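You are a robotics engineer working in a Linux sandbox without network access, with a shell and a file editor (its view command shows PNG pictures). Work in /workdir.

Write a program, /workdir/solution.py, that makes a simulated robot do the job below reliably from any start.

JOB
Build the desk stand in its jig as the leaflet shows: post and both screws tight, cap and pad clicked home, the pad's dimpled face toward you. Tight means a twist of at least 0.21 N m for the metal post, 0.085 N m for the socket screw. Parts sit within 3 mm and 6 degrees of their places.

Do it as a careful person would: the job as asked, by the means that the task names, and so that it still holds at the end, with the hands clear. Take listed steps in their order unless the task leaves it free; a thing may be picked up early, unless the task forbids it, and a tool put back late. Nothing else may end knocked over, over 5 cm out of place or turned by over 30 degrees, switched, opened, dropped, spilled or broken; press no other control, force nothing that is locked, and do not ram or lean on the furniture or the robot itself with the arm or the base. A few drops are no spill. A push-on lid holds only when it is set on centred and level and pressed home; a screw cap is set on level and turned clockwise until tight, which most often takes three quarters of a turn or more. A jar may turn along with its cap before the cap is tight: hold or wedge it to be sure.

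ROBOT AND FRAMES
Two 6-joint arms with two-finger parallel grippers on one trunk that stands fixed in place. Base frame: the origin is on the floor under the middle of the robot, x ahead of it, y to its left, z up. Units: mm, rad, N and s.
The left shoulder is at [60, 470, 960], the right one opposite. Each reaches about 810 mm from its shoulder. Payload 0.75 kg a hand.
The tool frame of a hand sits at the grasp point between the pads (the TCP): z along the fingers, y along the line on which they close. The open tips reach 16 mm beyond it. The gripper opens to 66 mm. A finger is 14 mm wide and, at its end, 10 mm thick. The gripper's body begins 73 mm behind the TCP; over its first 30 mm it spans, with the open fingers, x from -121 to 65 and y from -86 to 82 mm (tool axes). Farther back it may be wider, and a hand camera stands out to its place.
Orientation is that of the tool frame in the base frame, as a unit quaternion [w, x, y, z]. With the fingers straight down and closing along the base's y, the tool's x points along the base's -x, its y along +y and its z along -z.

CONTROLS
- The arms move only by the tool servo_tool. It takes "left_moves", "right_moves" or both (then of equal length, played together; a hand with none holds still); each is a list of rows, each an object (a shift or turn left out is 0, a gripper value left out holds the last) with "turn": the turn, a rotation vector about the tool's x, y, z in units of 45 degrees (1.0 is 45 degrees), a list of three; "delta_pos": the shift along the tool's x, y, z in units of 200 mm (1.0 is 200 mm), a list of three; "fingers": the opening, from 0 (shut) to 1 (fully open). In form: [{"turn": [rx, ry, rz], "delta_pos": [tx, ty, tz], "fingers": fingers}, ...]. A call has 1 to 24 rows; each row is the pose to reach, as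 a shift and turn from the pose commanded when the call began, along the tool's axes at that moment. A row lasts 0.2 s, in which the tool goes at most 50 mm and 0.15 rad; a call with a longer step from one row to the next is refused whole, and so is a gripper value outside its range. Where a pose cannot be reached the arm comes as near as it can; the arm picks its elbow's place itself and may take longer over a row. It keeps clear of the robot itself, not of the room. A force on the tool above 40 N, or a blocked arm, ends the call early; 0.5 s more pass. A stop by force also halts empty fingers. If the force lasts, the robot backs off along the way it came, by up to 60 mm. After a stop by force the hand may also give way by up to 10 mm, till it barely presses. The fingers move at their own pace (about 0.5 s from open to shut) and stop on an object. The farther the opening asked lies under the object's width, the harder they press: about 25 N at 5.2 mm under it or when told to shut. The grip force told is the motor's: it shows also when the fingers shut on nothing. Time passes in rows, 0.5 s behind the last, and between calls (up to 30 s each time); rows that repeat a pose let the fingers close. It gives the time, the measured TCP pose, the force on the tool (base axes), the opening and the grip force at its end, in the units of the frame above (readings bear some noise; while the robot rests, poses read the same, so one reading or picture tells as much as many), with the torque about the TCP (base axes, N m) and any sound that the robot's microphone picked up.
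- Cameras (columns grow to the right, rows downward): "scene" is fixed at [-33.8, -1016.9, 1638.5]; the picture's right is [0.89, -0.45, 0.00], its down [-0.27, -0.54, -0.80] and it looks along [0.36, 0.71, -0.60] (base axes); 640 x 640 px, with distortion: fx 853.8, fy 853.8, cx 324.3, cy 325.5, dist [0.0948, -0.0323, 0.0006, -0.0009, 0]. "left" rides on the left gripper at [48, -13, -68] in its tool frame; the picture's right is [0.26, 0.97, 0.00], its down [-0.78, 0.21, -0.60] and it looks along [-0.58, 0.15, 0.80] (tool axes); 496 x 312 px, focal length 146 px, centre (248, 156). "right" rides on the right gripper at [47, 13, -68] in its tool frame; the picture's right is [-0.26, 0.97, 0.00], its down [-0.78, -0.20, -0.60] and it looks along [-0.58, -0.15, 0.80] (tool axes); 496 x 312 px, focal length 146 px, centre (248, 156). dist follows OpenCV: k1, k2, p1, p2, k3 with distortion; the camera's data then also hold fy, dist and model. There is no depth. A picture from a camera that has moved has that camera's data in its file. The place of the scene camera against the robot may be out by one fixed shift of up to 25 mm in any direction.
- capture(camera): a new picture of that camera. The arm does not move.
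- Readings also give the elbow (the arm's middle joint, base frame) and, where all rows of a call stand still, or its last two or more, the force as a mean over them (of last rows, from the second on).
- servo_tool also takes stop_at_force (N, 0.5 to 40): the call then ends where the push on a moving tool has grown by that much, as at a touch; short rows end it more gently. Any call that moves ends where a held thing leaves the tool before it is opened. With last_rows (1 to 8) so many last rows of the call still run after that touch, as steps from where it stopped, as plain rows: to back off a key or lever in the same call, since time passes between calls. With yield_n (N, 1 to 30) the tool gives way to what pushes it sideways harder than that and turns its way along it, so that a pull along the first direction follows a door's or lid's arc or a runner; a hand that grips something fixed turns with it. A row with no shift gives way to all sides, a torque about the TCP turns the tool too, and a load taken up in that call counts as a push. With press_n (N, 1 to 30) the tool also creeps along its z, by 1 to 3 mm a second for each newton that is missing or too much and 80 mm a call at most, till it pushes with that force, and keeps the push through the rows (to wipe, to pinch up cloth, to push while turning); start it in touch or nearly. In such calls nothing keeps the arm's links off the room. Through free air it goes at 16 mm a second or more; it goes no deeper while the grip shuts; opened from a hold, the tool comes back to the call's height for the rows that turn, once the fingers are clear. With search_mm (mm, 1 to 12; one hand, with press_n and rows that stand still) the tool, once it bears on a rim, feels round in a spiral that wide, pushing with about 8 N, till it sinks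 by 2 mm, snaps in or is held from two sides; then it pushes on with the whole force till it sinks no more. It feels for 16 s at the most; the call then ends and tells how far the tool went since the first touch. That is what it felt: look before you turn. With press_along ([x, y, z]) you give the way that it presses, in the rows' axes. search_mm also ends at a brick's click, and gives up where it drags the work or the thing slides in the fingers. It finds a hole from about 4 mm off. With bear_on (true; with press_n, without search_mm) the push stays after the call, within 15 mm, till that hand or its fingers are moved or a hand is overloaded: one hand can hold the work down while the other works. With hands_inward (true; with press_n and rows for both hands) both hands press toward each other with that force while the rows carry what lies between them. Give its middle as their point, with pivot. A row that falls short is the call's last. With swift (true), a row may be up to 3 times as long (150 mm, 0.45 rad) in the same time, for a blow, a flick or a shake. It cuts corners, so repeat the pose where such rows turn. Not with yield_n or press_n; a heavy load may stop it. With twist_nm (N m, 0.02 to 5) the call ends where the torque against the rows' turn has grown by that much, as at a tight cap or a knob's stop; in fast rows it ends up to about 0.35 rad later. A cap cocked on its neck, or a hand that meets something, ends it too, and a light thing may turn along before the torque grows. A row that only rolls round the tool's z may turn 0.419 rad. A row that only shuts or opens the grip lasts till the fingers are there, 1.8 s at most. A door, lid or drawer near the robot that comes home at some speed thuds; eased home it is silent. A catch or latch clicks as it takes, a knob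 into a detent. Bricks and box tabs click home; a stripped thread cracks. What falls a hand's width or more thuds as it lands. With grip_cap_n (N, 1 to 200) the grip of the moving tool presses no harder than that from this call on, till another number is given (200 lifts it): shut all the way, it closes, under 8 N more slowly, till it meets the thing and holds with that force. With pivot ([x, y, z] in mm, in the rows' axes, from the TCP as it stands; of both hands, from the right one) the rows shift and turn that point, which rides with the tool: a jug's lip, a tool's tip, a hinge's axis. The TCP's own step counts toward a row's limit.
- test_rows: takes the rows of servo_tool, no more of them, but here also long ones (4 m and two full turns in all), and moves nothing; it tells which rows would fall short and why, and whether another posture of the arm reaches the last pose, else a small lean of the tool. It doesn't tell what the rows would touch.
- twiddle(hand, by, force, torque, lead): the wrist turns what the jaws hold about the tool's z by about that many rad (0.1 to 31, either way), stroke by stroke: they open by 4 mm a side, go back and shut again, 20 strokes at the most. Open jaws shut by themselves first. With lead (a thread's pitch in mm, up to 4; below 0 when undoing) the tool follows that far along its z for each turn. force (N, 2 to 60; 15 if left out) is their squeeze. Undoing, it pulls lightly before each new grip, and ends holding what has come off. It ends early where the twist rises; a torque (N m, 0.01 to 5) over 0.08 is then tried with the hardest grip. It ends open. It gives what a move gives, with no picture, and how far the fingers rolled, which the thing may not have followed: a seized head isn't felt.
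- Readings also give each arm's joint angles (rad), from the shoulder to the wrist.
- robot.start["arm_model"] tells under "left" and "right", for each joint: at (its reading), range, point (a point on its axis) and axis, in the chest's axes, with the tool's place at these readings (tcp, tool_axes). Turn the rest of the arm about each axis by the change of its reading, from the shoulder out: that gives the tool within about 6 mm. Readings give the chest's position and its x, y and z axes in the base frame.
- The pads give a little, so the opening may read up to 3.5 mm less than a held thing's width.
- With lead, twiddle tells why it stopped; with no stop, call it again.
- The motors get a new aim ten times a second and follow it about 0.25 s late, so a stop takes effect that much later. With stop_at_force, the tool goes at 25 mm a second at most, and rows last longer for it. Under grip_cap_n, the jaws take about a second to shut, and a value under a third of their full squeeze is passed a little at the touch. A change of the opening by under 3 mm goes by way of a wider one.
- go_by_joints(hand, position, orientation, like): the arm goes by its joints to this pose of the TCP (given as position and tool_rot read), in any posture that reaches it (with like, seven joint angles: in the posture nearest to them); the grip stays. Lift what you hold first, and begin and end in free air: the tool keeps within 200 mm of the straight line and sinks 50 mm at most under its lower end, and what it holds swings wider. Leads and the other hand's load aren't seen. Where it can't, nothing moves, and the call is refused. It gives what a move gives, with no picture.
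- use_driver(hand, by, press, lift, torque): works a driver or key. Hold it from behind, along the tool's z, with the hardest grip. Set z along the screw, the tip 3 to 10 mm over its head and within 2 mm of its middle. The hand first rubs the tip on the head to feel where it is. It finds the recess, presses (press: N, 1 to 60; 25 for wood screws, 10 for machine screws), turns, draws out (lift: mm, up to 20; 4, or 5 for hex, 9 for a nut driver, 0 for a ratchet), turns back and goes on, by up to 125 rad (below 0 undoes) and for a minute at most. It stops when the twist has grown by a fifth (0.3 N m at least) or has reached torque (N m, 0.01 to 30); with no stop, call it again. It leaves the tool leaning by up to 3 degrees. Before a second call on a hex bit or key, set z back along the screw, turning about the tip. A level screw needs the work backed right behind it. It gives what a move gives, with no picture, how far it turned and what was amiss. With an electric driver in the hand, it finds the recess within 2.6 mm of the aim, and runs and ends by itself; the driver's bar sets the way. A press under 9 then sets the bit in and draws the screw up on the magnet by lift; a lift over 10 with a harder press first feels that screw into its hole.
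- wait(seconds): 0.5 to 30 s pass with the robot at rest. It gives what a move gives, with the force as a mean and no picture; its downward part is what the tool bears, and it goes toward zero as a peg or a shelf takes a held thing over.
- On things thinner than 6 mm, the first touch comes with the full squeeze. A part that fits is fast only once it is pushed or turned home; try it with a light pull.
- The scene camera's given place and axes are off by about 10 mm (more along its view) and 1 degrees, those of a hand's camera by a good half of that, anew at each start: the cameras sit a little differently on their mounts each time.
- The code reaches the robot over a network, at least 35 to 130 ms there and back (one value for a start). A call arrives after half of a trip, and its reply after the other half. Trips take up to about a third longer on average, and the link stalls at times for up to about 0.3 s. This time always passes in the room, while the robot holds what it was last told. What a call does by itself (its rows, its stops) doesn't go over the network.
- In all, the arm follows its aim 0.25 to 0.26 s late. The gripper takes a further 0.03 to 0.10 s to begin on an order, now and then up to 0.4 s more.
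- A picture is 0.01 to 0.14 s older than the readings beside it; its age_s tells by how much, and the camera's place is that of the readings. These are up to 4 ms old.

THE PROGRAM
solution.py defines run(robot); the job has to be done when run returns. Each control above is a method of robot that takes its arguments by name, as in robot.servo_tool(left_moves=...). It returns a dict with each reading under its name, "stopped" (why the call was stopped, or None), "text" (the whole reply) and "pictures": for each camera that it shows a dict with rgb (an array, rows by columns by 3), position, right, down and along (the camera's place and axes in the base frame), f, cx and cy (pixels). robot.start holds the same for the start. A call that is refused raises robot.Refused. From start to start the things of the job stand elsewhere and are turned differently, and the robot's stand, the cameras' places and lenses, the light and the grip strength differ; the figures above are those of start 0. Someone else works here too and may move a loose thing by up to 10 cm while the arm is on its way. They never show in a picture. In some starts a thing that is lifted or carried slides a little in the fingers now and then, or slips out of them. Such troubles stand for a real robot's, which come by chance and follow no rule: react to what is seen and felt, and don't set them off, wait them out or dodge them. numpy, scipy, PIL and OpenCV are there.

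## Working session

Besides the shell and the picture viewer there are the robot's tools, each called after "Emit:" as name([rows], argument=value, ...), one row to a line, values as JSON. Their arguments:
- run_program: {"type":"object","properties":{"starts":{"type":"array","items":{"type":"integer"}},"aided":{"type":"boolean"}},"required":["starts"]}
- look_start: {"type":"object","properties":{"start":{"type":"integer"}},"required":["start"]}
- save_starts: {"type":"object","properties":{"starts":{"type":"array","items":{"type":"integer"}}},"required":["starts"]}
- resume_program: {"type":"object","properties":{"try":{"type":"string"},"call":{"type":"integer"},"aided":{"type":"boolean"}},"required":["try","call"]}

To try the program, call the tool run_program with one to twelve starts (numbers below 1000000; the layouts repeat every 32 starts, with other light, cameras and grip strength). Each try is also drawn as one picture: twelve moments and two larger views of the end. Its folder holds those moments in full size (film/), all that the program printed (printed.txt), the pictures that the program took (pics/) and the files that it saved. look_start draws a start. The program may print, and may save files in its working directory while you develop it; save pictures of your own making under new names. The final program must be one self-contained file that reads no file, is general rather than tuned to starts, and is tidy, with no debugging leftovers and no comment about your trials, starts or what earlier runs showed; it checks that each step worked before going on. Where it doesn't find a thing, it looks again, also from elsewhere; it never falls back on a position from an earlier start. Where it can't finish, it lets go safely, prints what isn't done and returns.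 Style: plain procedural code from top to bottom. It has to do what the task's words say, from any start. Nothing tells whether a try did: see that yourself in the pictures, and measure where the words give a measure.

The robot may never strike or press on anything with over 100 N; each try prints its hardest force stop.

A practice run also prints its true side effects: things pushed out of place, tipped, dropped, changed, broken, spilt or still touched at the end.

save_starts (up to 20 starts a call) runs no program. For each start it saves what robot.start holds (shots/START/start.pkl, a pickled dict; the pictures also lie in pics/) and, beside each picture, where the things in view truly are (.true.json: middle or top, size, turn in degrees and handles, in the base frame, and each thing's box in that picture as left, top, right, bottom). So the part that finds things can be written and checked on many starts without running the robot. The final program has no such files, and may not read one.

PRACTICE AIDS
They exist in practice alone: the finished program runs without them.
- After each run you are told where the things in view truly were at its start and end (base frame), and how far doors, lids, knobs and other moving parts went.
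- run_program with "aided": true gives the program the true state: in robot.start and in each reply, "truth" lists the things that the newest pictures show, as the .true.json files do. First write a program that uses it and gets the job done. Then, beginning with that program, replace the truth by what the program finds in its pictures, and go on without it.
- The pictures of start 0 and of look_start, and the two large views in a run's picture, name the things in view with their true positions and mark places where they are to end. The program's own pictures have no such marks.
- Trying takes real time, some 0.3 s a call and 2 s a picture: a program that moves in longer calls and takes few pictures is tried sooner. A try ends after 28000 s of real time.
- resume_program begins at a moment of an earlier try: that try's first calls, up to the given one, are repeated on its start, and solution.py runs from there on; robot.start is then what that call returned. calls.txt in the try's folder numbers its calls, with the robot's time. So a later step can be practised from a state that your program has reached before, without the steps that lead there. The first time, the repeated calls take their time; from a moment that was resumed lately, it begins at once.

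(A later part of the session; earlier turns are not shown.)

```bash
cd /workdir; cat src/p2_filter.py src/p3_sight.py
```

```text
# ---------------------------------------------------------------- what is known, and how well

NAMES = ('jig', 'tray', 'board', 'rack', 'foot', 'weight1', 'weight2', 'dome', 'post', 'sleeve', 'collar', 'cap',
         'nylon1', 'nylon2', 'arm', 'cup1', 'cup2', 'screw1', 'screw2', 'holder', 'pad')
# The errors of an arm: joint offsets, play in the joints, sag (joint, link that loads it), the camera's seat.
SAG = ((1, 0), (1, 1), (1, 2), (2, 1), (2, 2), (3, 2), (4, 2), (3, 3), (4, 3), (5, 3))
PLAY, DRIFT = .17 * DEG, .1 * DEG
ARM_SPREAD = np.r_[np.array([1.2, 1.2, 1.2, 2, 2, 2]) * DEG, [PLAY] * 6,
                   np.array([.6, .7, .4, .6, .5, 1.2, 1.2, .4, .4, .4]) * DEG, spread(5, 6.5, .5, .5)]
ARM_SIZE = len(ARM_SPREAD)
SLOT = {hand: i * ARM_SIZE + np.arange(ARM_SIZE) for i, hand in enumerate(HANDS)}
SLOT.update({name: 2 * ARM_SIZE + 6 * i + np.arange(6) for i, name in enumerate(NAMES)})
SIZE = 2 * ARM_SIZE + 6 * len(NAMES)

state = {}
things = {}


def begin(robot):
    things.clear()
    state.clear()
    state.update(robot=robot, reply=robot.start, random=np.random.default_rng(0), built=[], command=dict.fromkeys(HANDS),
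                 errors={hand: np.zeros(ARM_SIZE) for hand in HANDS}, joints={hand: np.zeros(6) for hand in HANDS},
                 cov=np.diag(np.r_[ARM_SPREAD, ARM_SPREAD, np.zeros(6 * len(NAMES))] ** 2))
    take_reply(robot.start)


def take_reply(reply):
    state['reply'] = reply
    for hand in HANDS:
        w, x, y, z = reply[hand + '_tool_rot']
        set_joints(hand, joints_for(hand, frame(Rotation.from_quat([x, y, z, w]).as_matrix(), reply[hand + '_position'])))
    return reply


def gap_of(hand):
    return state['reply'][hand + '_finger_gap']


def set_joints(hand, q):
    """Notes new joint readings. The play of each joint that moved is unknown again, and its offset drifts."""
    moved = abs(q - state['joints'][hand])
    kept = np.exp(-.25 * (moved / PLAY) ** 2)
    offsets, slots, cov = SLOT[hand][:6], SLOT[hand][6:12], state['cov']
    cov[offsets, offsets] += DRIFT ** 2 * np.minimum(moved + moved.mean(), 1)
    cov[slots] *= kept[:, None]
    cov[:, slots] *= kept
    cov[slots, slots] += PLAY ** 2 * (1 - kept ** 2)
    state['errors'][hand][6:12] *= kept
    state['joints'][hand] = q


def error_basis(hand, q):
    _, axes, _, links = chain(hand, q)
    moments = axes @ np.cross(UP, links).T
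    basis = np.c_[np.eye(6), np.eye(6), np.zeros((6, len(SAG)))]
    for k, (joint, link) in enumerate(SAG):
        basis[joint, 12 + k] = moments[joint, link]
    return basis


def locate(name):
    """The true pose of a hand, a thing or the room (None), and how it hangs on the filter's state."""
    J = np.zeros((6, SIZE))
    if name is None:
        return np.eye(4), J
    if name in HANDS:
        q = state['joints'][name]
        basis = error_basis(name, q)
        T, axes, points, _ = chain(name, q + basis @ state['errors'][name][:-6])
        J[:, SLOT[name][:-6]] = np.c_[np.cross(points, axes), axes].T @ basis
        return T, J
    T, J = locate(things[name]['on'])
    T = T @ things[name]['pose']
    J[:, SLOT[name]] = adjoint(T)
    return T, J


def pose_of(name):
    return pose_of(things[name]['on']) @ things[name]['pose'] if name in things else locate(name)[0]


def camera_seat(hand):
    d = state['errors'][hand][-6:]
    return frame(from_twist(d)[:3, :3] @ MOUNT[hand][:3, :3], MOUNT[hand][:3, 3] + d[:3])


def locate_camera(hand):
    T, J = locate(hand)
    seat = camera_seat(hand)
    J[:, SLOT[hand][-6:]] = adjoint(T @ frame(p=seat[:3, 3]))
    return T @ seat, J


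def correct(J, information, twist):
    """Kalman step for a measured twist that hangs on the state by J."""
    PJ = state['cov'] @ J.T
    gain = PJ @ np.linalg.solve(np.eye(6) + information @ J @ PJ, information)
    change, cov = gain @ twist, state['cov'] - gain @ PJ.T
    state['cov'] = (cov + cov.T) / 2
    for hand in HANDS:
        state['errors'][hand] += change[SLOT[hand]]
    for name, thing in things.items():
        thing['pose'] = thing['pose'] @ from_twist(change[SLOT[name]])


def loosen(name, deviations, axes=np.eye(4)):
    """Adds doubt to a thing's pose, given in axes that are placed in the thing's own frame."""
    A = adjoint(axes)
    state['cov'][np.ix_(SLOT[name], SLOT[name])] += A @ np.diag(deviations ** 2) @ A.T


def put(name, on, pose, deviations):
    """Starts a thing afresh at a pose on another one."""
    things[name] = {'on': on, 'pose': pose}
    state['cov'][SLOT[name]] = 0
    state['cov'][:, SLOT[name]] = 0
    loosen(name, deviations)


def hand_over(name, on):
    """From now on the thing rides on another one, or on a hand, or on the room."""
    (T, J), (base, base_J) = locate(name), locate(on)
    A = np.eye(SIZE)
    A[SLOT[name]] = adjoint(invert(T)) @ (J - base_J)
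    state['cov'] = A @ state['cov'] @ A.T
    things[name] = {'on': on, 'pose': invert(base) @ T}


def pin(name, spot, base, place, deviations):
    """Tells the filter that a spot of a thing lies at a place of its base, within the deviations."""
    (T, J), (B, base_J) = locate(name), locate(base)
    T, B = T @ spot, B @ place
    correct(adjoint(invert(B)) @ (J - base_J), np.diag(deviations ** -2.), -to_twist(invert(B) @ T))


def doubt(name, base, spot=np.eye(4)):
    """Standard deviations of a spot of a thing against its base."""
    (T, J), (_, base_J) = locate(name), locate(base)
    J = adjoint(invert(T @ spot)) @ (J - base_J)
    return np.sqrt(np.diag(J @ state['cov'] @ J.T))


# ---------------------------------------------------------------- seeing

def project(view, points):
    """Pixels of points given in the camera's frame."""
    return view['f'] * points[..., :2] / np.maximum(points[..., 2:], 1) + view['centre']


def sample(image, pixels, way=cv2.INTER_LINEAR):
    pixels = pixels.astype(np.float32)
    return cv2.remap(image, pixels[..., 0], pixels[..., 1], way, borderMode=cv2.BORDER_REPLICATE)


def finger_points(points, side, gap):
    return (points + [0, gap / 2, 0]) * [1, side, 1]


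def view_from(hand, picture):
    """A picture made ready for matching: its gradients, its thin edges and the pixels free of the fingers."""
    axes = Rotation.from_matrix(np.array([picture['right'], picture['down'], picture['along']]).T).as_matrix()
    view = {'hand': hand, 'rgb': picture['rgb'], 'gap': gap_of(hand), 'f': picture['f'],
            'centre': np.array([picture['cx'], picture['cy']]) - .5,
            'joints': joints_for(hand, frame(axes, picture['position']) @ invert(MOUNT[hand]))}
    smooth = cv2.GaussianBlur(255 * (picture['rgb'].astype(np.float32) / 255) ** .8, (0, 0), .7)
    gx, gy = view['gradient'] = cv2.Sobel(smooth, -1, 1, 0) / 8, cv2.Sobel(smooth, -1, 0, 1) / 8
    double = np.dstack([(gx * gx - gy * gy).mean(2), 2 * (gx * gy).mean(2)])
    strength, angle = np.hypot(double[..., 0], double[..., 1]) ** .5, np.arctan2(double[..., 1], double[..., 0]) / 2
    grid, step = np.dstack(np.mgrid[:angle.shape[0], :angle.shape[1]][::-1]), np.dstack([np.cos(angle), np.sin(angle)])
    ridge = (strength > 2) & (strength >= sample(strength, grid + step)) & (strength >= sample(strength, grid - step))
    covered = np.zeros(angle.shape, np.uint8)
    for side in (-1, 1):
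        for half in (FINGER_BLADE, FINGER_ROOT):
            hull = project(view, apply(invert(camera_seat(hand)), finger_points(half, side, view['gap'])))
            cv2.fillConvexPoly(covered, cv2.convexHull(hull.round().astype(np.int32)), 1)
    view['free'] = cv2.dilate(covered, np.ones((5, 5))) == 0
    view['edges'] = (double * (view['free'] * ridge / (strength * (strength + 8) + 1e-6))[..., None]).astype(np.float32)
    colour = cv2.GaussianBlur(picture['rgb'].astype(np.float32), (0, 0), .6)
    green = (colour[..., 1] - colour[..., 0]) / (colour[..., 1] + 15)
    mat = view['free'] & (green > .25) & (colour[..., 1] > 70)
    mat_green, mat_light = (np.median(green[mat]), np.median(colour[mat, 1])) if mat.sum() > 300 else (.5, 160)
    dark = np.clip((.8 - colour[..., 1] / mat_light) / .25, 0, 1)
    spot = np.clip(2.5 * (1 - colour[..., 1] / (cv2.medianBlur(picture['rgb'][..., 1].copy(), 21) + 1.)), 0, 1)
    view['tones'] = np.dstack([np.clip(2 * green / mat_green - .6, 0, 1) * (1 - dark), dark, spot, view['free']]).astype(np.float32)
    return view


def snapshot(hand):
    view = view_from(hand, state['robot'].capture(camera=hand)['pictures'][hand])
    set_joints(hand, view['joints'])
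    return view


def finger_outline(view, seat):
    """Pixels along the clear edges of the open fingers, their outward normals, and which are the long ones."""
    pixels, normals, long = [], [], []
    for side in (-1, 1):
        near = side == SIDE[view['hand']]
        for k, edge in enumerate(FINGER_EDGES):
            if near and k == 3:
                continue
            a, b, inner = apply(invert(seat), finger_points(edge, side, view['gap']))
            share = (.25 if near else .6) if k == 4 else 1
            line = project(view, a + np.outer(np.linspace(0, share, 16 if k else 4), b - a))
            normal = (line[-1] - line[0])[::-1] * [-1, 1] / np.linalg.norm(line[-1] - line[0])
            pixels.append(line)
            normals += [normal * np.sign(normal @ (line[0] - project(view, inner)))] * len(line)
            long += [k < 3] * len(line)
    return np.vstack(pixels), np.array(normals), np.array(long)


def seat_camera(view):
    """Finds how the camera sits on its hand from the outline of the fingers."""
    hand = view['hand']
    grey = cv2.GaussianBlur(view['rgb'].astype(np.float32).mean(2), (0, 0), .6)
    flat = cv2.GaussianBlur(np.clip(grey, 30, 90), (0, 0), 2)
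    place = frame(p=MOUNT[hand][:3, 3])

    def outline(d):
        return finger_outline(view, place @ from_twist(d) @ invert(place) @ MOUNT[hand])

    def contrast(d):
        pixels, normals, long = outline(d)
        return (sample(flat, (pixels + 4 * normals)[None, long]) - sample(flat, (pixels - 4 * normals)[None, long])).mean()

    d = np.zeros(6)
    for step, n in ((4, 3), (2, 1), (1, 1)):
        d = max((d + np.r_[shift * step, 0, 0, 0] for shift in np.mgrid[-n:n + 1, -n:n + 1, -n:n + 1].reshape(3, -1).T), key=contrast)
    prior = np.diag(ARM_SPREAD[-6:] ** -2.)
    for reach in (7, 5, 4, 3, 3, 2, 2):
        pixels, normals, _ = outline(d)
        steps = np.arange(-reach - 1, reach + 1.01, .25)
        profile = sample(grey, pixels[:, None] + steps[:, None] * normals[:, None])
        rise, steps = profile[:, 4:] - profile[:, :-4], steps[2:-2]
        merit = rise * (sample(grey, pixels[:, None] + (steps[:, None] - 3) * normals[:, None]) < 80)
        best = merit.argmax(1)
        peak = np.maximum(rise - rise[np.arange(len(best)), best, None] / 2, 0) * (abs(steps - steps[best, None]) < 2.1)
        offset = (peak * steps).sum(1) / (peak.sum(1) + 1e-9)
        inside = ((pixels > 5) & (pixels < np.array(grey.shape[::-1]) - 6)).all(1)
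        weight = inside * (merit.max(1) > 12) / (1 + (3 * offset / reach) ** 2) ** 2
        H = np.array([((outline(d + 1e-4 * e)[0] - pixels) * normals).sum(1) / 1e-4 for e in np.eye(6)]).T
        information = H.T @ (H * weight[:, None])
        d = d + np.linalg.solve(information + prior, H.T @ (weight * offset) - prior @ d)
    state['errors'][hand][-6:] = d
    state['cov'][np.ix_(SLOT[hand][-6:], SLOT[hand][-6:])] = (
        np.linalg.inv(information + prior) + np.diag(spread(.3, .4, .1, .1) ** 2))


def visible_edges(view, camera, name, pose, margin=2.):
    """The edge points of a thing that the view shows: points, their directions and their weights."""
    solids, (middle, radius) = SHAPES[kind_of(name)], BALL[kind_of(name)]
    seen = invert(camera) @ pose
    eye = invert(seen)[:3, 3]
    distance = np.linalg.norm(eye - middle)
    step = max(1.2, distance / 75, radius / 40)
    points, ways = edge_points(solids, eye, step)
    ahead = apply(seen, points)
    pixels = project(view, ahead)
    keep = (ahead[:, 2] > 20) & ((pixels > 4) & (pixels < np.array(view['free'].shape[::-1]) - 5)).all(1)
    keep[keep] = view['free'][tuple(pixels[keep].round().astype(int).T[::-1])]
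    keep[keep] = ~hidden(solids, points[keep], eye, -.15)
    for other in things:
        if other != name and keep.any():
            into = invert(pose_of(other)) @ pose
            other_middle, other_radius = BALL[kind_of(other)]
            way = apply(invert(into), other_middle) - eye
            along = np.clip(way @ (middle - eye) / distance ** 2, 0, 1)
            if np.linalg.norm(way - along * (middle - eye)) < other_radius + radius:
                grow = margin if {things[other]['on'], things.get(name, {}).get('on')} & set(HANDS) else -.15
                keep[keep] = ~hidden(SHAPES[kind_of(other)], apply(into, points[keep]), apply(into, eye), grow)
    points, ways = points[keep], ways[keep]
    length = np.linalg.norm(project(view, apply(seen, points + step * ways)) - pixels[keep], axis=1)
    return points, ways, np.minimum(length / 1.8, 1)


def edge_layout(view, seen, points, ways):
    """Pixels and normals of edge points, and how the pixels move with a twist of the thing."""
    ahead = apply(seen, points)
    pixels = project(view, ahead)
    lens = np.zeros((len(points), 2, 3))
    lens[:, 0, 0] = lens[:, 1, 1] = 1
    lens[:, :, 2] = -ahead[:, :2] / ahead[:, 2:]
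    lens = (lens * view['f'] / ahead[:, 2, None, None]) @ seen[:3, :3]
    along = np.einsum('nij,nj->ni', lens, ways)
    normals = along[:, ::-1] * [-1, 1] / (np.linalg.norm(along, axis=1, keepdims=True) + 1e-9)
    return pixels, normals, np.concatenate([lens, np.cross(points[:, None], lens)], axis=2)


def doubled(normals):
    return np.stack([normals[..., 0] ** 2 - normals[..., 1] ** 2, 2 * normals[..., 0] * normals[..., 1]], axis=-1)


def widened(edges, blur):
    edges = cv2.GaussianBlur(edges, (0, 0), blur) * (2.5 * blur)
    return edges / np.maximum(1, np.hypot(edges[..., :1], edges[..., 1:]))


def edge_offsets(view, pixels, normals, width):
    """How far along its normal the nearest fitting edge lies from each pixel, and how clear it is."""
    steps = np.arange(-np.ceil(5 * width + 2), np.ceil(5 * width + 2) + 1) / 2
    gx, gy = (sample(g, pixels[:, None] + steps[:, None] * normals[:, None], cv2.INTER_CUBIC) for g in view['gradient'])
    nx, ny = normals[:, 0, None, None], normals[:, 1, None, None]
    along, across = np.sqrt(((gx * nx + gy * ny) ** 2).mean(2)), np.sqrt(((gy * nx - gx * ny) ** 2).mean(2))
    middle = along[:, 1:-1]
    peak = (middle > along[:, :-2]) & (middle >= along[:, 2:]) & (across[:, 1:-1] < .6 * middle) & (middle > 2)
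    merit = peak * middle / (middle + 20) * np.exp(-.5 * (steps[1:-1] / (width + .4)) ** 2)
    best, rows = merit.argmax(1), np.arange(len(pixels))
    a, b, c = (along[rows, best + k] for k in range(3))
    return steps[best + 1] + .25 * (a - c) / np.minimum(a - 2 * b + c, -1e-6), peak[rows, best] * b / (b + 8)


def search(view, seen, edges, cov):
    """The twist, within the doubt, that lays the edge points best on the picture's edges."""
    random = state['random']
    points, ways, weights = (e[::len(edges[0]) // 130 + 1] for e in edges)
    pixels, normals, motion = edge_layout(view, seen, points, ways)
    values, vectors = np.linalg.eigh(cov)
    root = vectors * np.sqrt(np.maximum(values, 0))
    effect = np.einsum('ni,nij->nj', normals, motion) @ root * np.sqrt(weights / weights.sum())[:, None]
    _, sizes, basis = np.linalg.svd(effect, full_matrices=False)
    root, sizes = (root @ basis.T)[:, sizes > .5], sizes[sizes > .5]
    if not len(sizes):
        return np.zeros(6)
    count = int(np.clip(30 * np.prod(np.maximum(sizes, 1)), 200, 3000))
    trials = random.normal(0, 1.3, (count, len(sizes)))
    blur = np.clip(sizes[0] / 4, 1.2, 4)
    for _ in range(4):
        moved = pixels + (motion.reshape(-1, 6) @ root @ trials.T).T.reshape(len(trials), -1, 2)
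        fit = (sample(widened(view['edges'], blur), moved) * doubled(normals)).sum(2) @ weights / weights.sum()
        best = trials[np.argsort(.004 * (trials ** 2).sum(1) - fit)[:24]]
        trials = np.vstack([best] + [best + random.normal(0, 1, best.shape) * np.minimum(.7 * blur / sizes, .6) for _ in range(14)])
        blur = max(.9, .65 * blur)
    return root @ best[0]


def match(view, camera, name, pose, cov):
    """Fits a thing's edges to a view. Gives the twist to the fit, its information, its support and its size."""
    edges = visible_edges(view, camera, name, pose)
    if edges[2].sum() < 8:
        return None
    twist = search(view, invert(camera) @ pose, edges, cov)
    points, ways, weights = visible_edges(view, camera, name, pose @ from_twist(twist))
    if weights.sum() < 8:
        return None
    for width in (1.1, .9, .7, .6, .6):
        pixels, normals, motion = edge_layout(view, invert(camera) @ pose @ from_twist(twist), points, ways)
        offsets, clear = edge_offsets(view, pixels, normals, width)
        H = np.einsum('ni,nij->nj', normals, motion)
        weight = weights * clear / (1 + (offsets / (1.3 * width)) ** 2) ** 2
        information, pull = H.T @ (H * weight[:, None]), H.T @ (weight * (offsets + H @ twist))
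        twist = cov @ np.linalg.solve(np.eye(6) + 4 * information @ cov, 4 * pull)
    support = (weights * clear * np.exp(-.5 * (offsets / .8) ** 2)).sum() / weights.sum()
    measured = twist + np.linalg.solve(information + np.diag(spread(100, 100, 200, 200) ** -2.), pull - information @ twist)
    return {'twist': measured, 'fit': twist, 'information': information, 'support': support, 'size': weights.sum()}


def track(view, name, least=.25):
    """Refines a thing's pose, and the arm's errors, by a view. Gives the match, None where it isn't in view."""
    (camera, camera_J), (pose, J) = locate_camera(view['hand']), locate(name)
    middle, radius = BALL[kind_of(name)]
    way = apply(invert(pose), camera[:3, 3]) - middle
    distance = np.linalg.norm(way)
    if distance > 25 * radius or distance > 450 + radius or apply(invert(camera) @ pose, middle)[2] < -radius:
        return None
    J = adjoint(invert(pose)) @ (J - camera_J)
    # What the edge models themselves are good for: little doubt across the line of sight, more along it.
    slack = np.diag(spread(.15 + distance / 600, .15 + distance / 600, 30 / radius, 20 / radius) ** 2)
    slack[:3, :3] += np.outer(way, way) * (.006 + .3 / (radius + 8)) ** 2
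    slack = adjoint(frame(p=middle)) @ slack @ adjoint(frame(p=middle)).T
    found = match(view, camera, name, pose, J @ state['cov'] @ J.T + slack)
    if found and found['support'] > least:
        correct(J, np.linalg.solve(np.eye(6) + found['information'] @ slack, found['information']), found['twist'])
    return found


def look(hand, *names):
    """Takes a picture and tracks the fixtures, what is built and the named things. Gives their support."""
    view = snapshot(hand)
    support = {}
    for name in dict.fromkeys([name for name in (*FIXTURES, *state['built']) if name not in names] + list(names)):
        found = track(view, name) if name in things else None
        support[name] = found['support'] if found else None
    return support
```

```bash
cd /workdir; cat src/p4_motion.py src/p5_finding.py
```

```text
# ---------------------------------------------------------------- moving

REACH = 594.
SCATTER = np.array([.1, .13, .2, .12, .13, .15]) * DEG
STIFFNESS = np.array([43, 265, 227, 78, 37, 10]) * 1000.
LEAN, ROLL = np.eye(6)[[1, 5]]
OVER_LOOSE = TABLE + 130
PINCH = np.array([3., 0., 10.])
FINGER_POINTS = np.vstack([np.linspace(a, b, 6) for a, b in (
    ((9, 0, 16.5), (22, 7, -55)), ((-2, 0, 16.5), (-23, 6, -46)), ((9, 6, 16.5), (19, 24, -28)), ((-2, 6, 16.5), (-19, 24, -28)),
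    ((20, 30, -36), (22, 45, -60)), ((-20, 30, -36), (-22, 45, -60)))])
BODY_POINTS = np.array([(x, y, z) for xs, ys, zs in (
    ((-20, 20), np.linspace(-86, 86, 9), (-73, -103)), ((42, 65), (-26, 0, 26), (-62, -90)),
    ((-45, -70, -95, -121), (-26, 0, 26), (-82, -130)), ((-36, 0, 36), (-36, 0, 36), (-130, -165, -200, -235)))
    for x in xs for y in ys for z in zs], float)
ARM_MARGINS = np.r_[np.zeros(2 * len(FINGER_POINTS)), np.full(len(BODY_POINTS), 6), np.full(8, 42)]


def order(control, **arguments):
    return take_reply(getattr(state['robot'], control)(**arguments))


def tool_pose(point, heading, tilt=0.):
    """The tool pinching at a point, its camera looking along a heading, its fingers tilted that way."""
    return frame(rot_z(heading) @ rot_y(-tilt) @ DOWN, point) @ frame(p=-PINCH)


def raised(T, height):
    return frame(T[:3, :3], T[:3, 3] + height * UP)


def within_reach(hand, T, reach=REACH):
    """The pose, drawn toward the shoulder at its own height as far as the arm needs."""
    T = T.copy()
    while stretch(hand, T) > reach:
        inward = (SHOULDER[hand] - T[:3, 3] + WRIST * T[:3, 2])[:2]
        T[:2, 3] += 2 * inward / np.linalg.norm(inward)
    return T


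def readings_for(hand, T):
    """The joint readings at which the tool truly is at T."""
    q = joints_for(hand, T)
    return q - error_basis(hand, q) @ state['errors'][hand][:-6]


def leg(hand, start, end, pace):
    """Poses along a straight line, turning as the joints would, a row apart."""
    q0, q1 = joints_for(hand, start), joints_for(hand, end)
    count = int(1 + max(np.linalg.norm(end[:3, 3] - start[:3, 3]) / pace, abs(q1 - q0).max() / .13))
    return [frame(chain(hand, q0 + s * (q1 - q0))[0][:3, :3], start[:3, 3] + s * (end[:3, 3] - start[:3, 3]))
            for s in np.arange(1, count + 1) / count]


def friction(q):
    """A joint rests at its command plus a lag, give or take a band. Gives both; the shoulder's grow with its load."""
    links = chain('left', q)[3]
    shoulder = .58 * np.hypot(*(links[0] + links[1])[:2])
    return np.array([0, .25 + shoulder, .55, 0, 0, 0]) * DEG, np.array([.15, shoulder, .3, .15, .25, .28]) * DEG


def at_ease(hand):
    """The command that leaves every joint where it is, in the middle of its band."""
    return state['joints'][hand] - friction(state['joints'][hand])[0]


def take_command(hand):
    """Commands the arm to where it rests, so that its command is known from here on."""
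    T = within_reach(hand, chain(hand, at_ease(hand))[0], REACH + 6)
    order('go_by_joints', hand=hand, position=T[:3, 3].tolist(), like=list(state['reply'][hand + '_joint angles']),
          orientation=np.roll(Rotation.from_matrix(T[:3, :3]).as_quat(), 1).tolist())
    state['command'][hand] = T


def steer(hand, aims, gap=None, **options):
    """Commands the joints through a list of aims. Gives False where the arm was stopped."""
    if state['command'][hand] is None:
        take_command(hand)
    poses = [state['command'][hand]]
    for q in aims:
        T = within_reach(hand, chain(hand, q)[0], REACH + 6)
        start, step = poses[-1], to_twist(invert(poses[-1]) @ T)
        count = int(1 + max(np.linalg.norm(step[:3]) / 49, np.linalg.norm(step[3:]) / .147))
        poses += [start @ from_twist(step * (k + 1) / count) for k in range(count)]
    for first in range(1, len(poses), 24):
        shifts = [to_twist(invert(poses[first - 1]) @ T) for T in poses[first:first + 24]]
        rows = [{'delta_pos': (d[:3] / 200).tolist(), 'turn': (d[3:] / (45 * DEG)).tolist()} for d in shifts]
        if gap is not None:
            rows[0]['fingers'] = gap / OPENING
        if order('servo_tool', **{hand + '_moves': rows}, **options)['stopped']:
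            state['command'][hand] = None
            return False
    state['command'][hand] = poses[-1]
    return True


def move(hand, *goals, pace=40., gap=None):
    """Takes the tool through true poses along straight lines, easing into the last."""
    poses = [pose_of(hand)]
    for goal in goals:
        poses += leg(hand, poses[-1], goal, pace)
    path = [readings_for(hand, T) for T in poses]
    path[-1:] = [path[-1] + share * (path[-2] - path[-1]) for share in (.35, .1, 0)]
    aims, edge = [], np.zeros(6)
    for before, q in zip(path, path[1:]):
        lag, band = friction(q)
        edge = np.clip(edge + 8 * (q - before), -band, band)
        aims.append(q - lag + edge)
    return steer(hand, aims, gap)


def joint_effects(hand, point):
    """How a point that rides on the hand shifts and turns with each joint."""
    _, axes, points, _ = chain(hand, state['joints'][hand])
    return np.c_[np.cross(axes, point - points), axes].T


def joint_steps(hand, goal, spot, slack):
    """Joint steps toward a goal. Every joint that moves adds scatter, so only those move that are worth it."""
    T = pose_of(hand)
    J = joint_effects(hand, apply(T, spot)) / slack[:, None]
    miss = np.r_[apply(goal, spot) - apply(T, spot), Rotation.from_matrix(goal[:3, :3] @ T[:3, :3].T).as_rotvec()] / slack
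    J, miss = np.vstack([J, np.eye(6) / (3 * DEG)]), np.r_[miss, np.zeros(6)]
    options = [chosen * np.linalg.lstsq(J * chosen, miss, rcond=1e-6)[0] for chosen in np.mgrid[(slice(2),) * 6].reshape(6, -1).T]
    return min(options, key=lambda d: ((miss - J @ d) ** 2).sum() + (((J * SCATTER) ** 2).sum(0) + .4) @ (d != 0))


def settle(hand, goal, spot=PINCH, slack=spread(.6, 1.5, 1.2, 1.2), tries=6):
    """Nudges a spot on the tool to where the goal has it, until no nudge is worth making."""
    owed = np.zeros(6)
    for _ in range(tries):
        q, steps = state['joints'][hand], joint_steps(hand, goal, spot, slack)
        if not steps.any():
            return True
        owed *= owed * steps > 0
        aim = at_ease(hand) + np.sign(steps) * friction(q)[1] + steps + owed
        if not steer(hand, [aim - steps / 2, aim]):
            break
        owed = np.clip(owed + .6 * (q + steps - state['joints'][hand]) * (steps != 0), -.5 * DEG, .5 * DEG)
    return False


def bear(hand, force, stir=0.):
    """Pushes straight down with about this force, stirring the fingertips round by some mm. Gives how far they sank."""
    q, tip = state['joints'][hand], apply(pose_of(hand), PINCH)
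    J = joint_effects(hand, tip)
    rest = at_ease(hand) + friction(q)[1] * LEAN
    steps = -force * J[2] / STIFFNESS
    aims = [rest + steps * share for share in np.linspace(0, 1, int(3 + force / 5))[1:]]
    if stir:
        sideways = np.linalg.pinv(J[:2] * [0, 0, 0, 1, 1, 0])
        aims += [aims[-1] + sideways @ [np.cos(a), np.sin(a)] * stir * min(1, (16.5 - a) / 5) for a in np.arange(0, 17, 1.1)]
    steer(hand, aims)
    return tip[2] - apply(pose_of(hand), PINCH)[2]


def relax(hand):
    steer(hand, [at_ease(hand)])


def set_gap(hand, gap, **options):
    return order('servo_tool', **{hand + '_moves': [{'fingers': gap / OPENING}] * 2}, **options)


def held_by(hand):
    return next((name for name, thing in things.items() if thing['on'] == hand), None)


def arm_points(hand, T, gap):
    """Points on the fingers, the gripper and the forearm."""
    elbow, wrist = chain(hand, joints_for(hand, T))[2][2:4]
    fingers = [finger_points(FINGER_POINTS, side, gap) for side in (-1, 1)]
    return np.vstack([apply(T, np.vstack(fingers + [BODY_POINTS])), np.linspace(wrist, elbow, 8)])


def room_round(points, but=()):
    """How far points stay from the known things."""
    room = np.full(points.shape[:-1], FREE)
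    for name in things:
        if name not in but:
            local, (middle, radius) = apply(invert(pose_of(name)), points), BALL[kind_of(name)]
            near = np.linalg.norm(local - middle, axis=-1) < radius + 60
            room[near] = np.minimum(room[near], clearance(SHAPES[kind_of(name)], local[near]))
    return room


def arm_room(hand, poses, gap, but=()):
    """For each pose, the room that is left between the arm and the things or the table."""
    points = np.array([arm_points(hand, T, gap) for T in poses])
    room = np.minimum(room_round(points, but), points[..., 2] - TABLE + 4)
    return (room - ARM_MARGINS).min(1)


def joints_allow(hand, T):
    q = joints_for(hand, T)
    return stretch(hand, T) <= REACH and (q > JOINT_LOW).all() and (q < JOINT_HIGH).all()


def travel(hand, goal, gap=None):
    """Goes up, across as low as is clear of everything, and down to the goal."""
    start, load = pose_of(hand), held_by(hand)
    hanging = np.array([[0., 0., 17.]])
    if load:
        hanging = np.vstack([hanging, apply(things[load]['pose'], edge_points(SHAPES[kind_of(load)], FREE * UP, 8.)[0])])
    lowest = [apply(T, hanging)[:, 2].min() for T in (start, goal)]
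    far = np.linalg.norm(goal[:2, 3] - start[:2, 3]) > 40 or np.trace(goal[:3, :3].T @ start[:3, :3]) < 2.9
    for level in np.arange(OVER_LOOSE if far else min(lowest), 1100, 20):
        over = [within_reach(hand, raised(T, max(0, level - low))) for T, low in zip((start, goal), lowest)]
        path = over[:1] + leg(hand, *over, 20)
        if (arm_room(hand, path, max(gap or 0, gap_of(hand)), [load]).min() > 6 * far
                and room_round(np.array([apply(T, hanging) for T in path]), [load]).min() > 6 + 8 * far):
            break
    return move(hand, *over, goal, gap=gap)


def park(hand):
    rest = tool_pose((270, -SIDE[hand] * 470, 1040), 0)
    if np.linalg.norm(pose_of(hand)[:3, 3] - rest[:3, 3]) > 60:
        travel(hand, rest)


# ---------------------------------------------------------------- finding

CELL = 2.
BENCH = (230, 790, -610, 450)
ANY_WAY = np.arange(0, 360, 7.5) * DEG
ACROSS = np.arange(-130, -49, 2.) * DEG
# How the tones (mat, dark, darker than all round, and a constant) speak for a thing: on its top and round its foot.
TONES = dict.fromkeys(('foot', 'dome', 'sleeve', 'collar', 'cap', 'holder', 'pad'), ((0, 1, 0, 0), (0, -1, 0, 0)))
TONES.update(dict.fromkeys(FIXTURES + ('leaflet',), ((-1, -1, 0, 1), (1, 0, 0, -1))))
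TONES.update(dict.fromkeys(('post', 'weight', 'nylon', 'cup'), ((-1, -1, 0, 1), (0, -1, 0, 0))))
TONES.update(arm=((-1, 0, 0, 1), (1, 0, 0, -1)), screw=((0, 0, 2, 0), (0, -1, -2, 0)))


def recall(view):
    """Sets the arm's readings back to those of an earlier view and gives the camera's pose."""
    set_joints(view['hand'], view['joints'])
    return locate_camera(view['hand'])[0]


def plan_view(views, height, box, blur):
    """The views' edges, as doubled angles, and their colour, laid on a level plane and averaged."""
    xs, ys = np.arange(box[0], box[1], CELL), np.arange(box[2], box[3], CELL)
    grid = np.dstack([*np.meshgrid(xs, ys, indexing='ij'), np.full((len(xs), len(ys)), height)]).astype(np.float32)
    edges, tones, cover = 0, 0, 1e-3
    for view in views:
        camera = view['camera']
        rows, columns = np.nonzero(view['edges'].any(2))
        double = view['edges'][rows, columns] @ [1, 1j]
        angle = np.angle(double) / 2
        ends = []
        for shift in (0, 1):
            pixels = np.c_[columns - shift * np.sin(angle), rows + shift * np.cos(angle)]
            rays = np.c_[(pixels - view['centre']) / view['f'], np.ones(len(rows))] @ camera[:3, :3].T
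            ends.append((camera[:2, 3] + rays[:, :2] * (camera[2, 3] - height) / np.maximum(-rays[:, 2:], .05)) @ [1, 1j])
        way = ends[1] - ends[0]
        i, j = ((ends[0].real - box[0]) / CELL).round().astype(int), ((ends[0].imag - box[2]) / CELL).round().astype(int)
        on = (i >= 0) & (i < len(xs)) & (j >= 0) & (j < len(ys))
        marks = (abs(double) * way ** 2 / (abs(way) * CELL + 1e-9))[on]
        laid = np.dstack([np.bincount((i * len(ys) + j)[on], part, grid.size // 3).reshape(grid.shape[:2])
                          for part in (marks.real, marks.imag)]).astype(np.float32)
        ahead = apply(invert(camera).astype(np.float32), grid)
        shown = cv2.remap(view['tones'], *project(view, ahead).astype(np.float32).transpose(2, 0, 1), cv2.INTER_LINEAR)
        weight = shown[..., 3:] * (np.clip((camera[2, 3] - height) / np.linalg.norm(ahead, axis=2), 0, 1) ** 4)[..., None]
        edges, tones, cover = edges + weight * widened(laid, blur / CELL), tones + weight * shown[..., :3], cover + weight
    return (edges / (cover + .1)).astype(np.float32), (tones / cover).astype(np.float32)


def template(kind):
    """What a kind of thing shows in plan views: level edges with their weights, points on its top, points round its foot."""
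    solids, (middle, radius) = SHAPES[kind], BALL[kind]
    points, ways = edge_points(solids, (0, 0, FREE), max(2., radius / 9))
    points, ways = points[ways[:, 2] == 0], ways[ways[:, 2] == 0] @ [1, 1j, 0]
    eyes = [np.array([150 * np.cos(a), 150 * np.sin(a), 300]) for a in np.arange(6) * 60 * DEG]
    weights = np.mean([~hidden(solids, points, eye, -.15) for eye in eyes], axis=0) ** 2
    span = np.linspace(-radius - 7, radius + 7, 41)
    floor = np.c_[np.repeat(span, 41) + middle[0], np.tile(span, 41) + middle[1], np.zeros(41 * 41)]
    tops = np.vstack([floor[clearance([s], floor + (s[4] - 1.2) * UP) < -1] + s[4] * UP for s in solids if s[8]])
    tops = tops[~hidden(solids, tops, FREE * UP, -.15)]
    away = clearance([s[:3] + (-FREE, FREE) + s[5:] for s in solids], floor)
    around = floor[(away > 3) & (away < 5 + radius / 12)]
    keep = weights > .1
    return points[keep], ways[keep], weights[keep] / weights[keep].sum(), tops[::len(tops) // 25 + 1], around[::len(around) // 25 + 1]


def sightings(kind, plans, box, yaws, base=TABLE, count=4):
    """The free places in a box where a kind of thing fits the plan views best: (merit, pose)."""
    points, ways, weights, tops, around = template(kind)
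    border = int(2 * BALL[kind][1] / CELL) + 8
    shape = plans(base)[0].shape[:2]
    padded = {}

    def add(merit, points, yaw, layer, shares):
        cells = (points @ rot_z(yaw).T / CELL).round().astype(int) + border
        for (i, j, _), height, share in zip(cells, base + np.round(points[:, 2] / 3) * 3, np.broadcast_to(shares, len(points))):
            if (height, layer) not in padded:
                edges, tones = plans(height)
                image = edges[..., layer] if layer < 2 else tones @ np.float32(TONES[kind][layer - 2][:3]) + TONES[kind][layer - 2][3]
                padded[height, layer] = cv2.copyMakeBorder(np.ascontiguousarray(image), *[border] * 4, cv2.BORDER_CONSTANT)
            cv2.scaleAdd(padded[height, layer][i:i + shape[0], j:j + shape[1]], share, merit, merit)

    best, best_yaw = np.full(shape, -1, np.float32), np.zeros(shape)
    for yaw in yaws:
        merit = np.zeros(shape, np.float32)
        double = weights * (ways * np.exp(1j * yaw)) ** 2
        add(merit, points, yaw, 0, double.real)
        add(merit, points, yaw, 1, double.imag)
        add(merit, tops, yaw, 2, .3 / len(tops))
        add(merit, around, yaw, 3, .3 / len(around))
        best_yaw[merit > best] = yaw
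        best = np.maximum(best, merit)
    found = []
    for _ in range(150):
        i, j = np.unravel_index(best.argmax(), shape)
        pose = at(box[0] + i * CELL, box[2] + j * CELL, base, best_yaw[i, j])
        if abs(ground(pose[:3, 3]) - base) < 4 and room_for(kind, pose) > -2:
            found.append((best[i, j], pose))
        cv2.circle(best, (int(j), int(i)), 5, -1, -1)
        if len(found) == count:
            break
    return found


def ground(point):
    """The height of the table or of the plate that lies at a point."""
    for name in FIXTURES:
        plate = SHAPES[name][0]
        if name in things and clearance([plate], apply(invert(pose_of(name)), point) * [1, 1, 0]) <= 0:
            return TABLE + plate[4]
    return TABLE


def room_for(kind, pose, but=()):
    """How far the side of a thing at a pose stays from the known things."""
    points = edge_points([s[:8] + (True,) for s in SHAPES[kind]], (0, 0, FREE), 4.)[0]
    points = apply(pose, np.c_[points[:, :2], np.maximum(points[:, 2], 2.5 if kind in FIXTURES else 9)])
    return min([FREE] + [clearance(SHAPES[kind_of(name)], apply(invert(pose_of(name)), points)).min()
                         for name in things if name not in but])
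```

```bash
cd /workdir; cat src/p6_handling.py; cat tracer.py; cat solution.py; cat show.py calls.py build.py
```

```text
# ---------------------------------------------------------------- handling

# Where a part may be pinched: along it, above its foot, its width there, whether only straight across, the grip's cost.
GRIPS = {
    'foot': [(0, 23, 15.6, False, 0)],
    'weight': [(0, 6, 56, False, 0)],
    'dome': [(0, 32, 39, False, 0)],
    'post': [(0, 70, 32, False, 0), (0, 98, 21.2, False, 1)],
    'sleeve': [(0, 66, 40, False, 0)],
    'collar': [(0, 10, 42, False, 0)],
    'cap': [(0, 9, 39.2, False, 0)],
    'nylon': [(0, 3.5, 24, False, 0)],
    'arm': [(28, 9, 17.5, True, 0), (0, 9, 24, False, 2)],
    'cup': [(0, 5.5, 22, False, 0)],
    'screw': [(0, 19, 9.6, False, 0)],
    'holder': [(0, 9, 24, False, 0), (34, 20, 17.5, True, 0)],
    'pad': [(0, 105, 8, True, 0)],
}
# Where each part ends: on what, where on it, how far above that its way is free, and where it begins to fit closely.
SEATS = {
    'foot': ('jig', at(z=8), 5, 5),
    'weight1': ('foot', at(z=4), 48, 31),
    'weight2': ('foot', at(z=10), 42, 25),
    'dome': ('foot', at(z=4), 48, 9),
    'post': ('foot', at(z=42), 10, 10),
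    'sleeve': ('post', at(), 111, 81),
    'collar': ('post', at(z=81.7), 30, 30),
    'cap': ('post', at(z=102), 9, 9),
    'nylon1': ('collar', at(50, 0, 12), 19, 19),
    'arm': ('collar', at(50, 0, 14), 17, 17),
    'cup1': ('collar', at(50, 0, 26), 5, 5),
    'nylon2': ('arm', at(89, 0, 12), 20, 20),
    'screw1': ('collar', at(50, 0, 19.5), 12, 12),
    'holder': ('arm', at(89, 0, 14), 18, 18),
    'cup2': ('arm', at(89, 0, 26), 6, 6),
    'screw2': ('arm', at(89, 0, 20), 12, 12),
    'pad': ('holder', at(34, 0, 14), 18, 18),
}
STROKE = 2.5
HEADINGS = np.arange(0, 360, 15) * DEG
TILTS = np.array([0, 6, 12, 18, 24, 30, 36, 42, 48, -12, -24]) * DEG


def upright(T):
    return at(*T[:3, 3], yaw_of(T))


def seat_of(name):
    """Where a part is to end, turned as the jig is."""
    base, place = SEATS[name][:2]
    return at(*(pose_of(base) @ place)[:3, 3], yaw_of(pose_of('jig')))


def wide_for(width):
    return min(OPENING, width + 18)


def efforts(hand, name, poses, gap, lift):
    """What it costs to have the hand at each pose and to come down to it from higher up; FREE where it can't."""
    costs = np.full(len(poses), FREE)
    able = [i for i, T in enumerate(poses) if joints_allow(hand, T) and joints_allow(hand, raised(T, lift))]
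    if able:
        room = arm_room(hand, [poses[i] for i in able], gap, [name])
        for i, spare in zip(able, room):
            q = joints_for(hand, poses[i])
            if spare > 0:
                costs[i] = (q[5] / 2.2) ** 2 + (q[3] / .8) ** 2 + 6 / (spare + 1) + (max(0, stretch(hand, poses[i]) - 545) / 25) ** 2
    return costs


def plan(name, target, lift, hands=HANDS, tilts=TILTS):
    """The best hand and grip for taking a part from where it is to a target pose."""
    kind, start = kind_of(name), upright(pose_of(name))
    best = {'cost': FREE}
    for hand in hands:
        for along, height, width, across, cost in GRIPS[kind]:
            headings = np.array([0, np.pi]) if across else HEADINGS
            for tilt in tilts:
                grips = [tool_pose((along, 0, height), heading, tilt) for heading in headings]
                own = np.array([clearance(SHAPES[kind], np.vstack([apply(grip, finger_points(FINGER_POINTS, side, width + 4))
                                                                   for side in (-1, 1)])).min() for grip in grips])
                taking = efforts(hand, name, [start @ grip for grip in grips], wide_for(width), 30) + FREE * (own < 0)
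                if taking.min() >= FREE:
                    continue
                giving = efforts(hand, name, [raised(target @ grip, 2) for grip in grips], width + 6, lift)
                i, j = (taking.argmin(), giving.argmin()) if kind in ROUND else [(taking + giving).argmin()] * 2
                total = taking[i] + giving[j] + cost + (tilt / .3) ** 2
                if total < best['cost']:
                    best = {'cost': total, 'hand': hand, 'grip': grips[i], 'width': width, 'turn': headings[j] - headings[i]}
    return best if best['cost'] < FREE else None


def pick(name, way):
    hand, kind = way['hand'], kind_of(name)
    top = max(s[4] for s in SHAPES[kind])

    def grip(height=0.):
        return within_reach(hand, raised(upright(pose_of(name)) @ way['grip'], height))

    clear = top - apply(way['grip'], PINCH)[2] + 7
    park(OTHER[hand])
    travel(hand, grip(clear + 30), gap=wide_for(way['width']))
    if things[name]['on'] is None:
        loosen(name, spread(2.5, .1, .1, 0 if kind in ROUND else 2))
    look(hand, name)
    move(hand, grip(clear + 6), pace=20)
    look(hand, name)
    move(hand, grip(clear + 2), grip(1.5), pace=12)
    look(hand, name)
    settle(hand, grip(), slack=spread(.8, .5, 1, 1.5))
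    set_gap(hand, 0)
    hand_over(name, hand)
    spot = invert(things[name]['pose']) @ frame(p=PINCH)
    loosen(name, np.array([.7, 2, .4, 2 * DEG, 1.5 * DEG, 2 * DEG]), spot)
    axis = at(*apply(way['grip'], PINCH))
    pin(name, axis @ frame(way['grip'][:3, :3]), hand, frame(p=PINCH), np.array([FREE, .2, FREE, .7 * DEG, FREE, FREE]))
    move(hand, within_reach(hand, raised(pose_of(hand), 25)), pace=10)
    may_have_slid(name)
    look(hand, name)


def may_have_slid(name):
    loosen(name, np.array([.5, .1, .5, .5 * DEG, 3 * DEG, .5 * DEG]), invert(things[name]['pose']) @ frame(p=PINCH))


def over_seat(name, height):
    """The tool's pose that has the held part at a height over its seat; a round part keeps the turn that it has."""
    target = raised(seat_of(name), height)
    if kind_of(name) in ROUND:
        target = at(*target[:3, 3], state['turn'])
    return target @ invert(things[name]['pose'])


def above_seat(name):
    return (pose_of(name) - seat_of(name))[:3, 3]


def bring(name, way):
    hand, (_, _, free, close) = way['hand'], SEATS[name]
    state['turn'] = yaw_of(seat_of(name)) + way['turn']
    travel(hand, within_reach(hand, over_seat(name, free + 25)))
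    may_have_slid(name)
    look(hand, name)
    move(hand, over_seat(name, free + 9), pace=10)
    look(hand, name)
    if free > close:
        move(hand, over_seat(name, free + 4), over_seat(name, close + 7), pace=8)
        look(hand, name)


def line_up(name, hand):
    """Holds the part just over its seat, where the shoulder alone will swing it in."""
    close, spot = SEATS[name][3], things[name]['pose'][:3, 3]
    slack = spread(.45, 2.5, 1.2, 4 if kind_of(name) in ROUND else 1.2)
    for attempt in range(4):
        swing = joint_effects(hand, apply(pose_of(hand), spot))[:3, 1]
        hover = above_seat(name)[2] - close
        goal = at(*((hover if 2.5 < hover < 8 else 5) * swing / swing[2])) @ over_seat(name, close)
        if attempt and not joint_steps(hand, goal, spot, 1.3 * slack).any():
            break
        settle(hand, goal, spot, slack, 4)
        look(hand, name)


def insert(name, way):
    hand, close = way['hand'], SEATS[name][3]
    line_up(name, hand)
    stirs = [2, 3, 4]
    while above_seat(name)[2] > 2:
        height = above_seat(name)[2]
        if height < close - 3:
            move(hand, over_seat(name, max(height - 15, -1)), pace=6)
        else:
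            bear(hand, 3.5)
        if height - above_seat(name)[2] < 1.2:
            if not stirs:
                break
            bear(hand, 3, stirs.pop(0))
    may_have_slid(name)
    look(hand, name)


def let_go(name, way):
    hand = way['hand']
    base, place = SEATS[name][:2]
    steer(hand, [at_ease(hand)] * 2, min(OPENING, way['width'] + 14))
    turn = yaw_of(invert(pose_of(base)) @ pose_of(name)) if kind_of(name) in ROUND else 0
    put(name, base, place @ at(yaw=turn), spread(.5, 1.5, .5, 0 if kind_of(name) in ROUND else 2))
    move(hand, within_reach(hand, raised(pose_of(hand), 35)), pace=12)
    look(hand, name)
    state['built'].append(name)


def twist_on(hand):
    return -pose_of(hand)[:3, 2] @ state['reply'][hand + '_moment']


def wind_up(hand, torque):
    """Turns on in small steps until the wrist has twice borne the torque. Gives what it bore at last."""
    aim, borne = at_ease(hand), []
    while len(borne) < 24 and sum(t > torque for t in borne) < 3:
        aim = aim + 1.5 * DEG * ROLL
        steer(hand, [aim])
        borne.append(twist_on(hand))
    relax(hand)
    return borne


def tighten(name, hand, height, width, torque):
    def grip(lift=0.):
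        T = raised(frame(DOWN, pose_of(name)[:3, 3]), height + 10 + lift)
        return T @ at(yaw=-STROKE - joints_for(hand, T)[5])

    clear = max(s[4] for s in SHAPES[kind_of(name)]) - height + 7
    park(OTHER[hand])
    travel(hand, grip(clear + 20), gap=width + 12)
    look(hand, name)
    move(hand, grip(clear + 3), pace=10)
    look(hand, name)
    move(hand, grip(clear), grip(1), pace=10)
    for _ in range(12):
        look(hand, name)
        settle(hand, grip(), np.array([0, 0, 10.]), spread(.6, 1., 1., 5))
        set_gap(hand, 0)
        rest = at_ease(hand) + friction(state['joints'][hand])[1] * LEAN
        if not steer(hand, [rest + share * (2 * STROKE * ROLL + .1 * DEG * LEAN) for share in np.linspace(0, 1, 37)], twist_nm=torque / 3):
            wind_up(hand, torque)
            break
        set_gap(hand, width + 12)
        steer(hand, [at_ease(hand) - share * 2 * STROKE * ROLL for share in np.linspace(0, 1, 37)])
        things[name]['pose'] = raised(things[name]['pose'], -.8)
        loosen(name, spread(.1, .5, 0, 0))
    set_gap(hand, width + 12)
    move(hand, grip(clear + 20), pace=12)
    look(hand, name)


"""dev only: tracing and checkpoints"""
import os,pickle,cv2,numpy as np,main as M,hooks,dbg
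from main import *
KEYS={'stopped','text','time','truth','pictures','chest position','chest axes'}|{h+'_'+k for h in HANDS for k in ('position','tool_rot','force','moment','mean force','finger_gap','gripper_force','joint angles','elbow','mean moment')}
VERB={'look':True,'move':False}
def n(): return state['robot'].n
def say(*a): print(f"[{n()}]",*a,flush=True)
_snap,_look,_order,_settle=M.snapshot,M.look,M.order,M.settle
last={}
def snapshot(hand):
    last['view']=_snap(hand); return last['view']
def look(hand,*names,**k):
    s=_look(hand,*names,**k)
    if VERB['look']:
        t=' '.join(f"{a}:{b:.2f}" for a,b in s.items() if b is not None and (a in names or b<.3))
        x=held_by(hand)
        if x:
            T=things[x]['pose']; t+=f" inhand {T[:3,3].round(1)} ax {(T[:2,2]/DEG).round(1)}"
            if x in SEATS and SEATS[x][0] in things and np.linalg.norm(above_seat(x)[:2])<20: t+=f" off {above_seat(x).round(1)}"
        say('look',hand[0],t)
    return s
def order(control,**k):
    r=_order(control,**k)
    if r['stopped'] or control=='twiddle' or 'press_n' in k or 'yield_n' in k or any(a not in KEYS and 'joints allow' not in a for a in r):
        h=k.get('hand') or ('left' if 'left_moves' in k else 'right')
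        txt=[l for l in r['text'].split('\n') if l.strip() and not l.startswith(('left_','right_','time','chest')) and 'joints allow' not in l]
        x=held_by(h)
        say(control,{a:b for a,b in k.items() if 'moves' not in a and a not in('press_along','hand')},'|',' '.join(txt)[:600],'| F',r[h+'_force'],'gap',r[h+'_finger_gap'],above_seat(x).round(1) if x in SEATS and SEATS[x][0] in things else pose_of(h)[:3,3].round(1))
    return r
def settle(hand,goal,*a,**k):
    n0=n(); r=_settle(hand,goal,*a,**k)
    sp=a[0] if a else PINCH
    if VERB['move']: say('settle',r,n()-n0,(apply(pose_of(hand),sp)-apply(goal,sp)).round(1))
    return r
_bear=M.bear
def bear(hand,*a,**k):
    r=_bear(hand,*a,**k); x=held_by(hand)
    say('bear',a,k or '','sank %.1f'%r,'Fz',state['reply'][hand+'_force'][2],above_seat(x).round(1) if x in SEATS and SEATS[x][0] in things else pose_of(hand)[:3,3].round(1)); return r
M.bear=bear
M.snapshot,M.look,M.order,M.settle=snapshot,look,order,settle
def save(tag):
    pickle.dump(({k:v for k,v in state.items() if k!='robot'},dict(things),n()),open(f'ck_{tag}.pkl','wb')); say('CK',tag)
def restore(robot,path):
    s,t,k=pickle.load(open(path,'rb')); state.clear(); state['command']=dict.fromkeys(HANDS); state.update(s); things.clear(); things.update(t)
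    state['robot']=hooks.Recorder(robot,k) if not isinstance(robot,hooks.Replay) else robot
def shot(tag,crop=(130,0,370,190)):
    cv2.imwrite(f'o_{n():03d}_{tag}.png',dbg.overlay(last['view'],crop=crop,S=3)[...,::-1])
def told(kind):
    return [(P[:3,3].round().astype(int).tolist(),round(yaw_of(P)/DEG),t) for k,P,t in dbg.true_poses(state['robot'].truth or []) if k==kind]

_wind=M.wind_up
def wind_up(hand,t):
    r=_wind(hand,t); say('wind',np.round(r,2)); return r
M.wind_up=wind_up
np.set_printoptions(suppress=True,precision=2,linewidth=220)
import sys,os; os.environ['OPENBLAS_NUM_THREADS']='1'; sys.path.insert(0,'/workdir')
import main as M, hooks, pickle
import tracer as tr
from main import *
say=tr.say
def run(robot):
    tr.restore(robot,'/workdir/runs/018_start0/ck_cap.pkl'); tr.VERB['move']=True
    for name in ('nylon1','arm','cup1','nylon2'):
        way=plan(name,seat_of(name),SEATS[name][2]+10)
        if way is None: say('no plan',name); break
        h=way['hand']
        say(name,h,'cost %.1f'%way['cost'],'tilt',round(np.arccos(-way['grip'][2,2])/DEG))
        pick(name,way); tr.shot(name); say('gap',gap_of(h),state['reply'][h+'_gripper_force'],pose_of(name)[:3,3].round(1),tr.told(kind_of(name)))
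        bring(name,way); state['way']=way; tr.shot(name); tr.save(name+'_hover')
        insert(name,way); tr.shot(name); say(tr.told(kind_of(name)))
        let_go(name,way); tr.shot(name); say('end',pose_of(name)[:3,3].round(1),tr.told(kind_of(name))); tr.save(name)
import sys,glob
from dev import sheet
f=sorted(glob.glob(sys.argv[1]+'/o_*.png'),key=lambda s:int(s.split('/o_')[1].split('_')[0])); a=int(sys.argv[2]) if len(sys.argv)>2 else 0; b=int(sys.argv[3]) if len(sys.argv)>3 else 99
f=f[a:b]; sheet(f,4 if len(f)>6 else min(3,len(f)),'v/a.png',scale=.55 if len(f)>6 else .7,labels=[x.split('o_')[-1][:-4] for x in f])
import sys,hooks,numpy as np
from main import *
np.set_printoptions(suppress=True,precision=1,linewidth=200)
for n,name,k,r in hooks.read_log(sys.argv[1]):
    if int(sys.argv[2])<=n<=int(sys.argv[3]) and name not in('capture','start'):
        h=k.get('hand') or ('left' if 'left_moves' in k else 'right'); rows=k.get(h+'_moves',[{}]); w,x,y,z=r[h+'_tool_rot']; R=Rotation.from_quat([x,y,z,w]).as_matrix()
        print(n,r['time'],name[:5],h[0],len(rows),R@np.array(rows[-1].get('delta_pos',[0,0,0]))*200,'->',r[h+'_position'],(R[:2,2]/DEG),'F',r[h+'_force'],'gap',r[h+'_finger_gap'],r[h+'_gripper_force'],r['stopped'] or '')
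import glob,sys
src=''.join(open(f).read() for f in sorted(glob.glob('/workdir/src/p*.py')))
open('/workdir/main.py','w').write(src.rstrip()+'\n')
```

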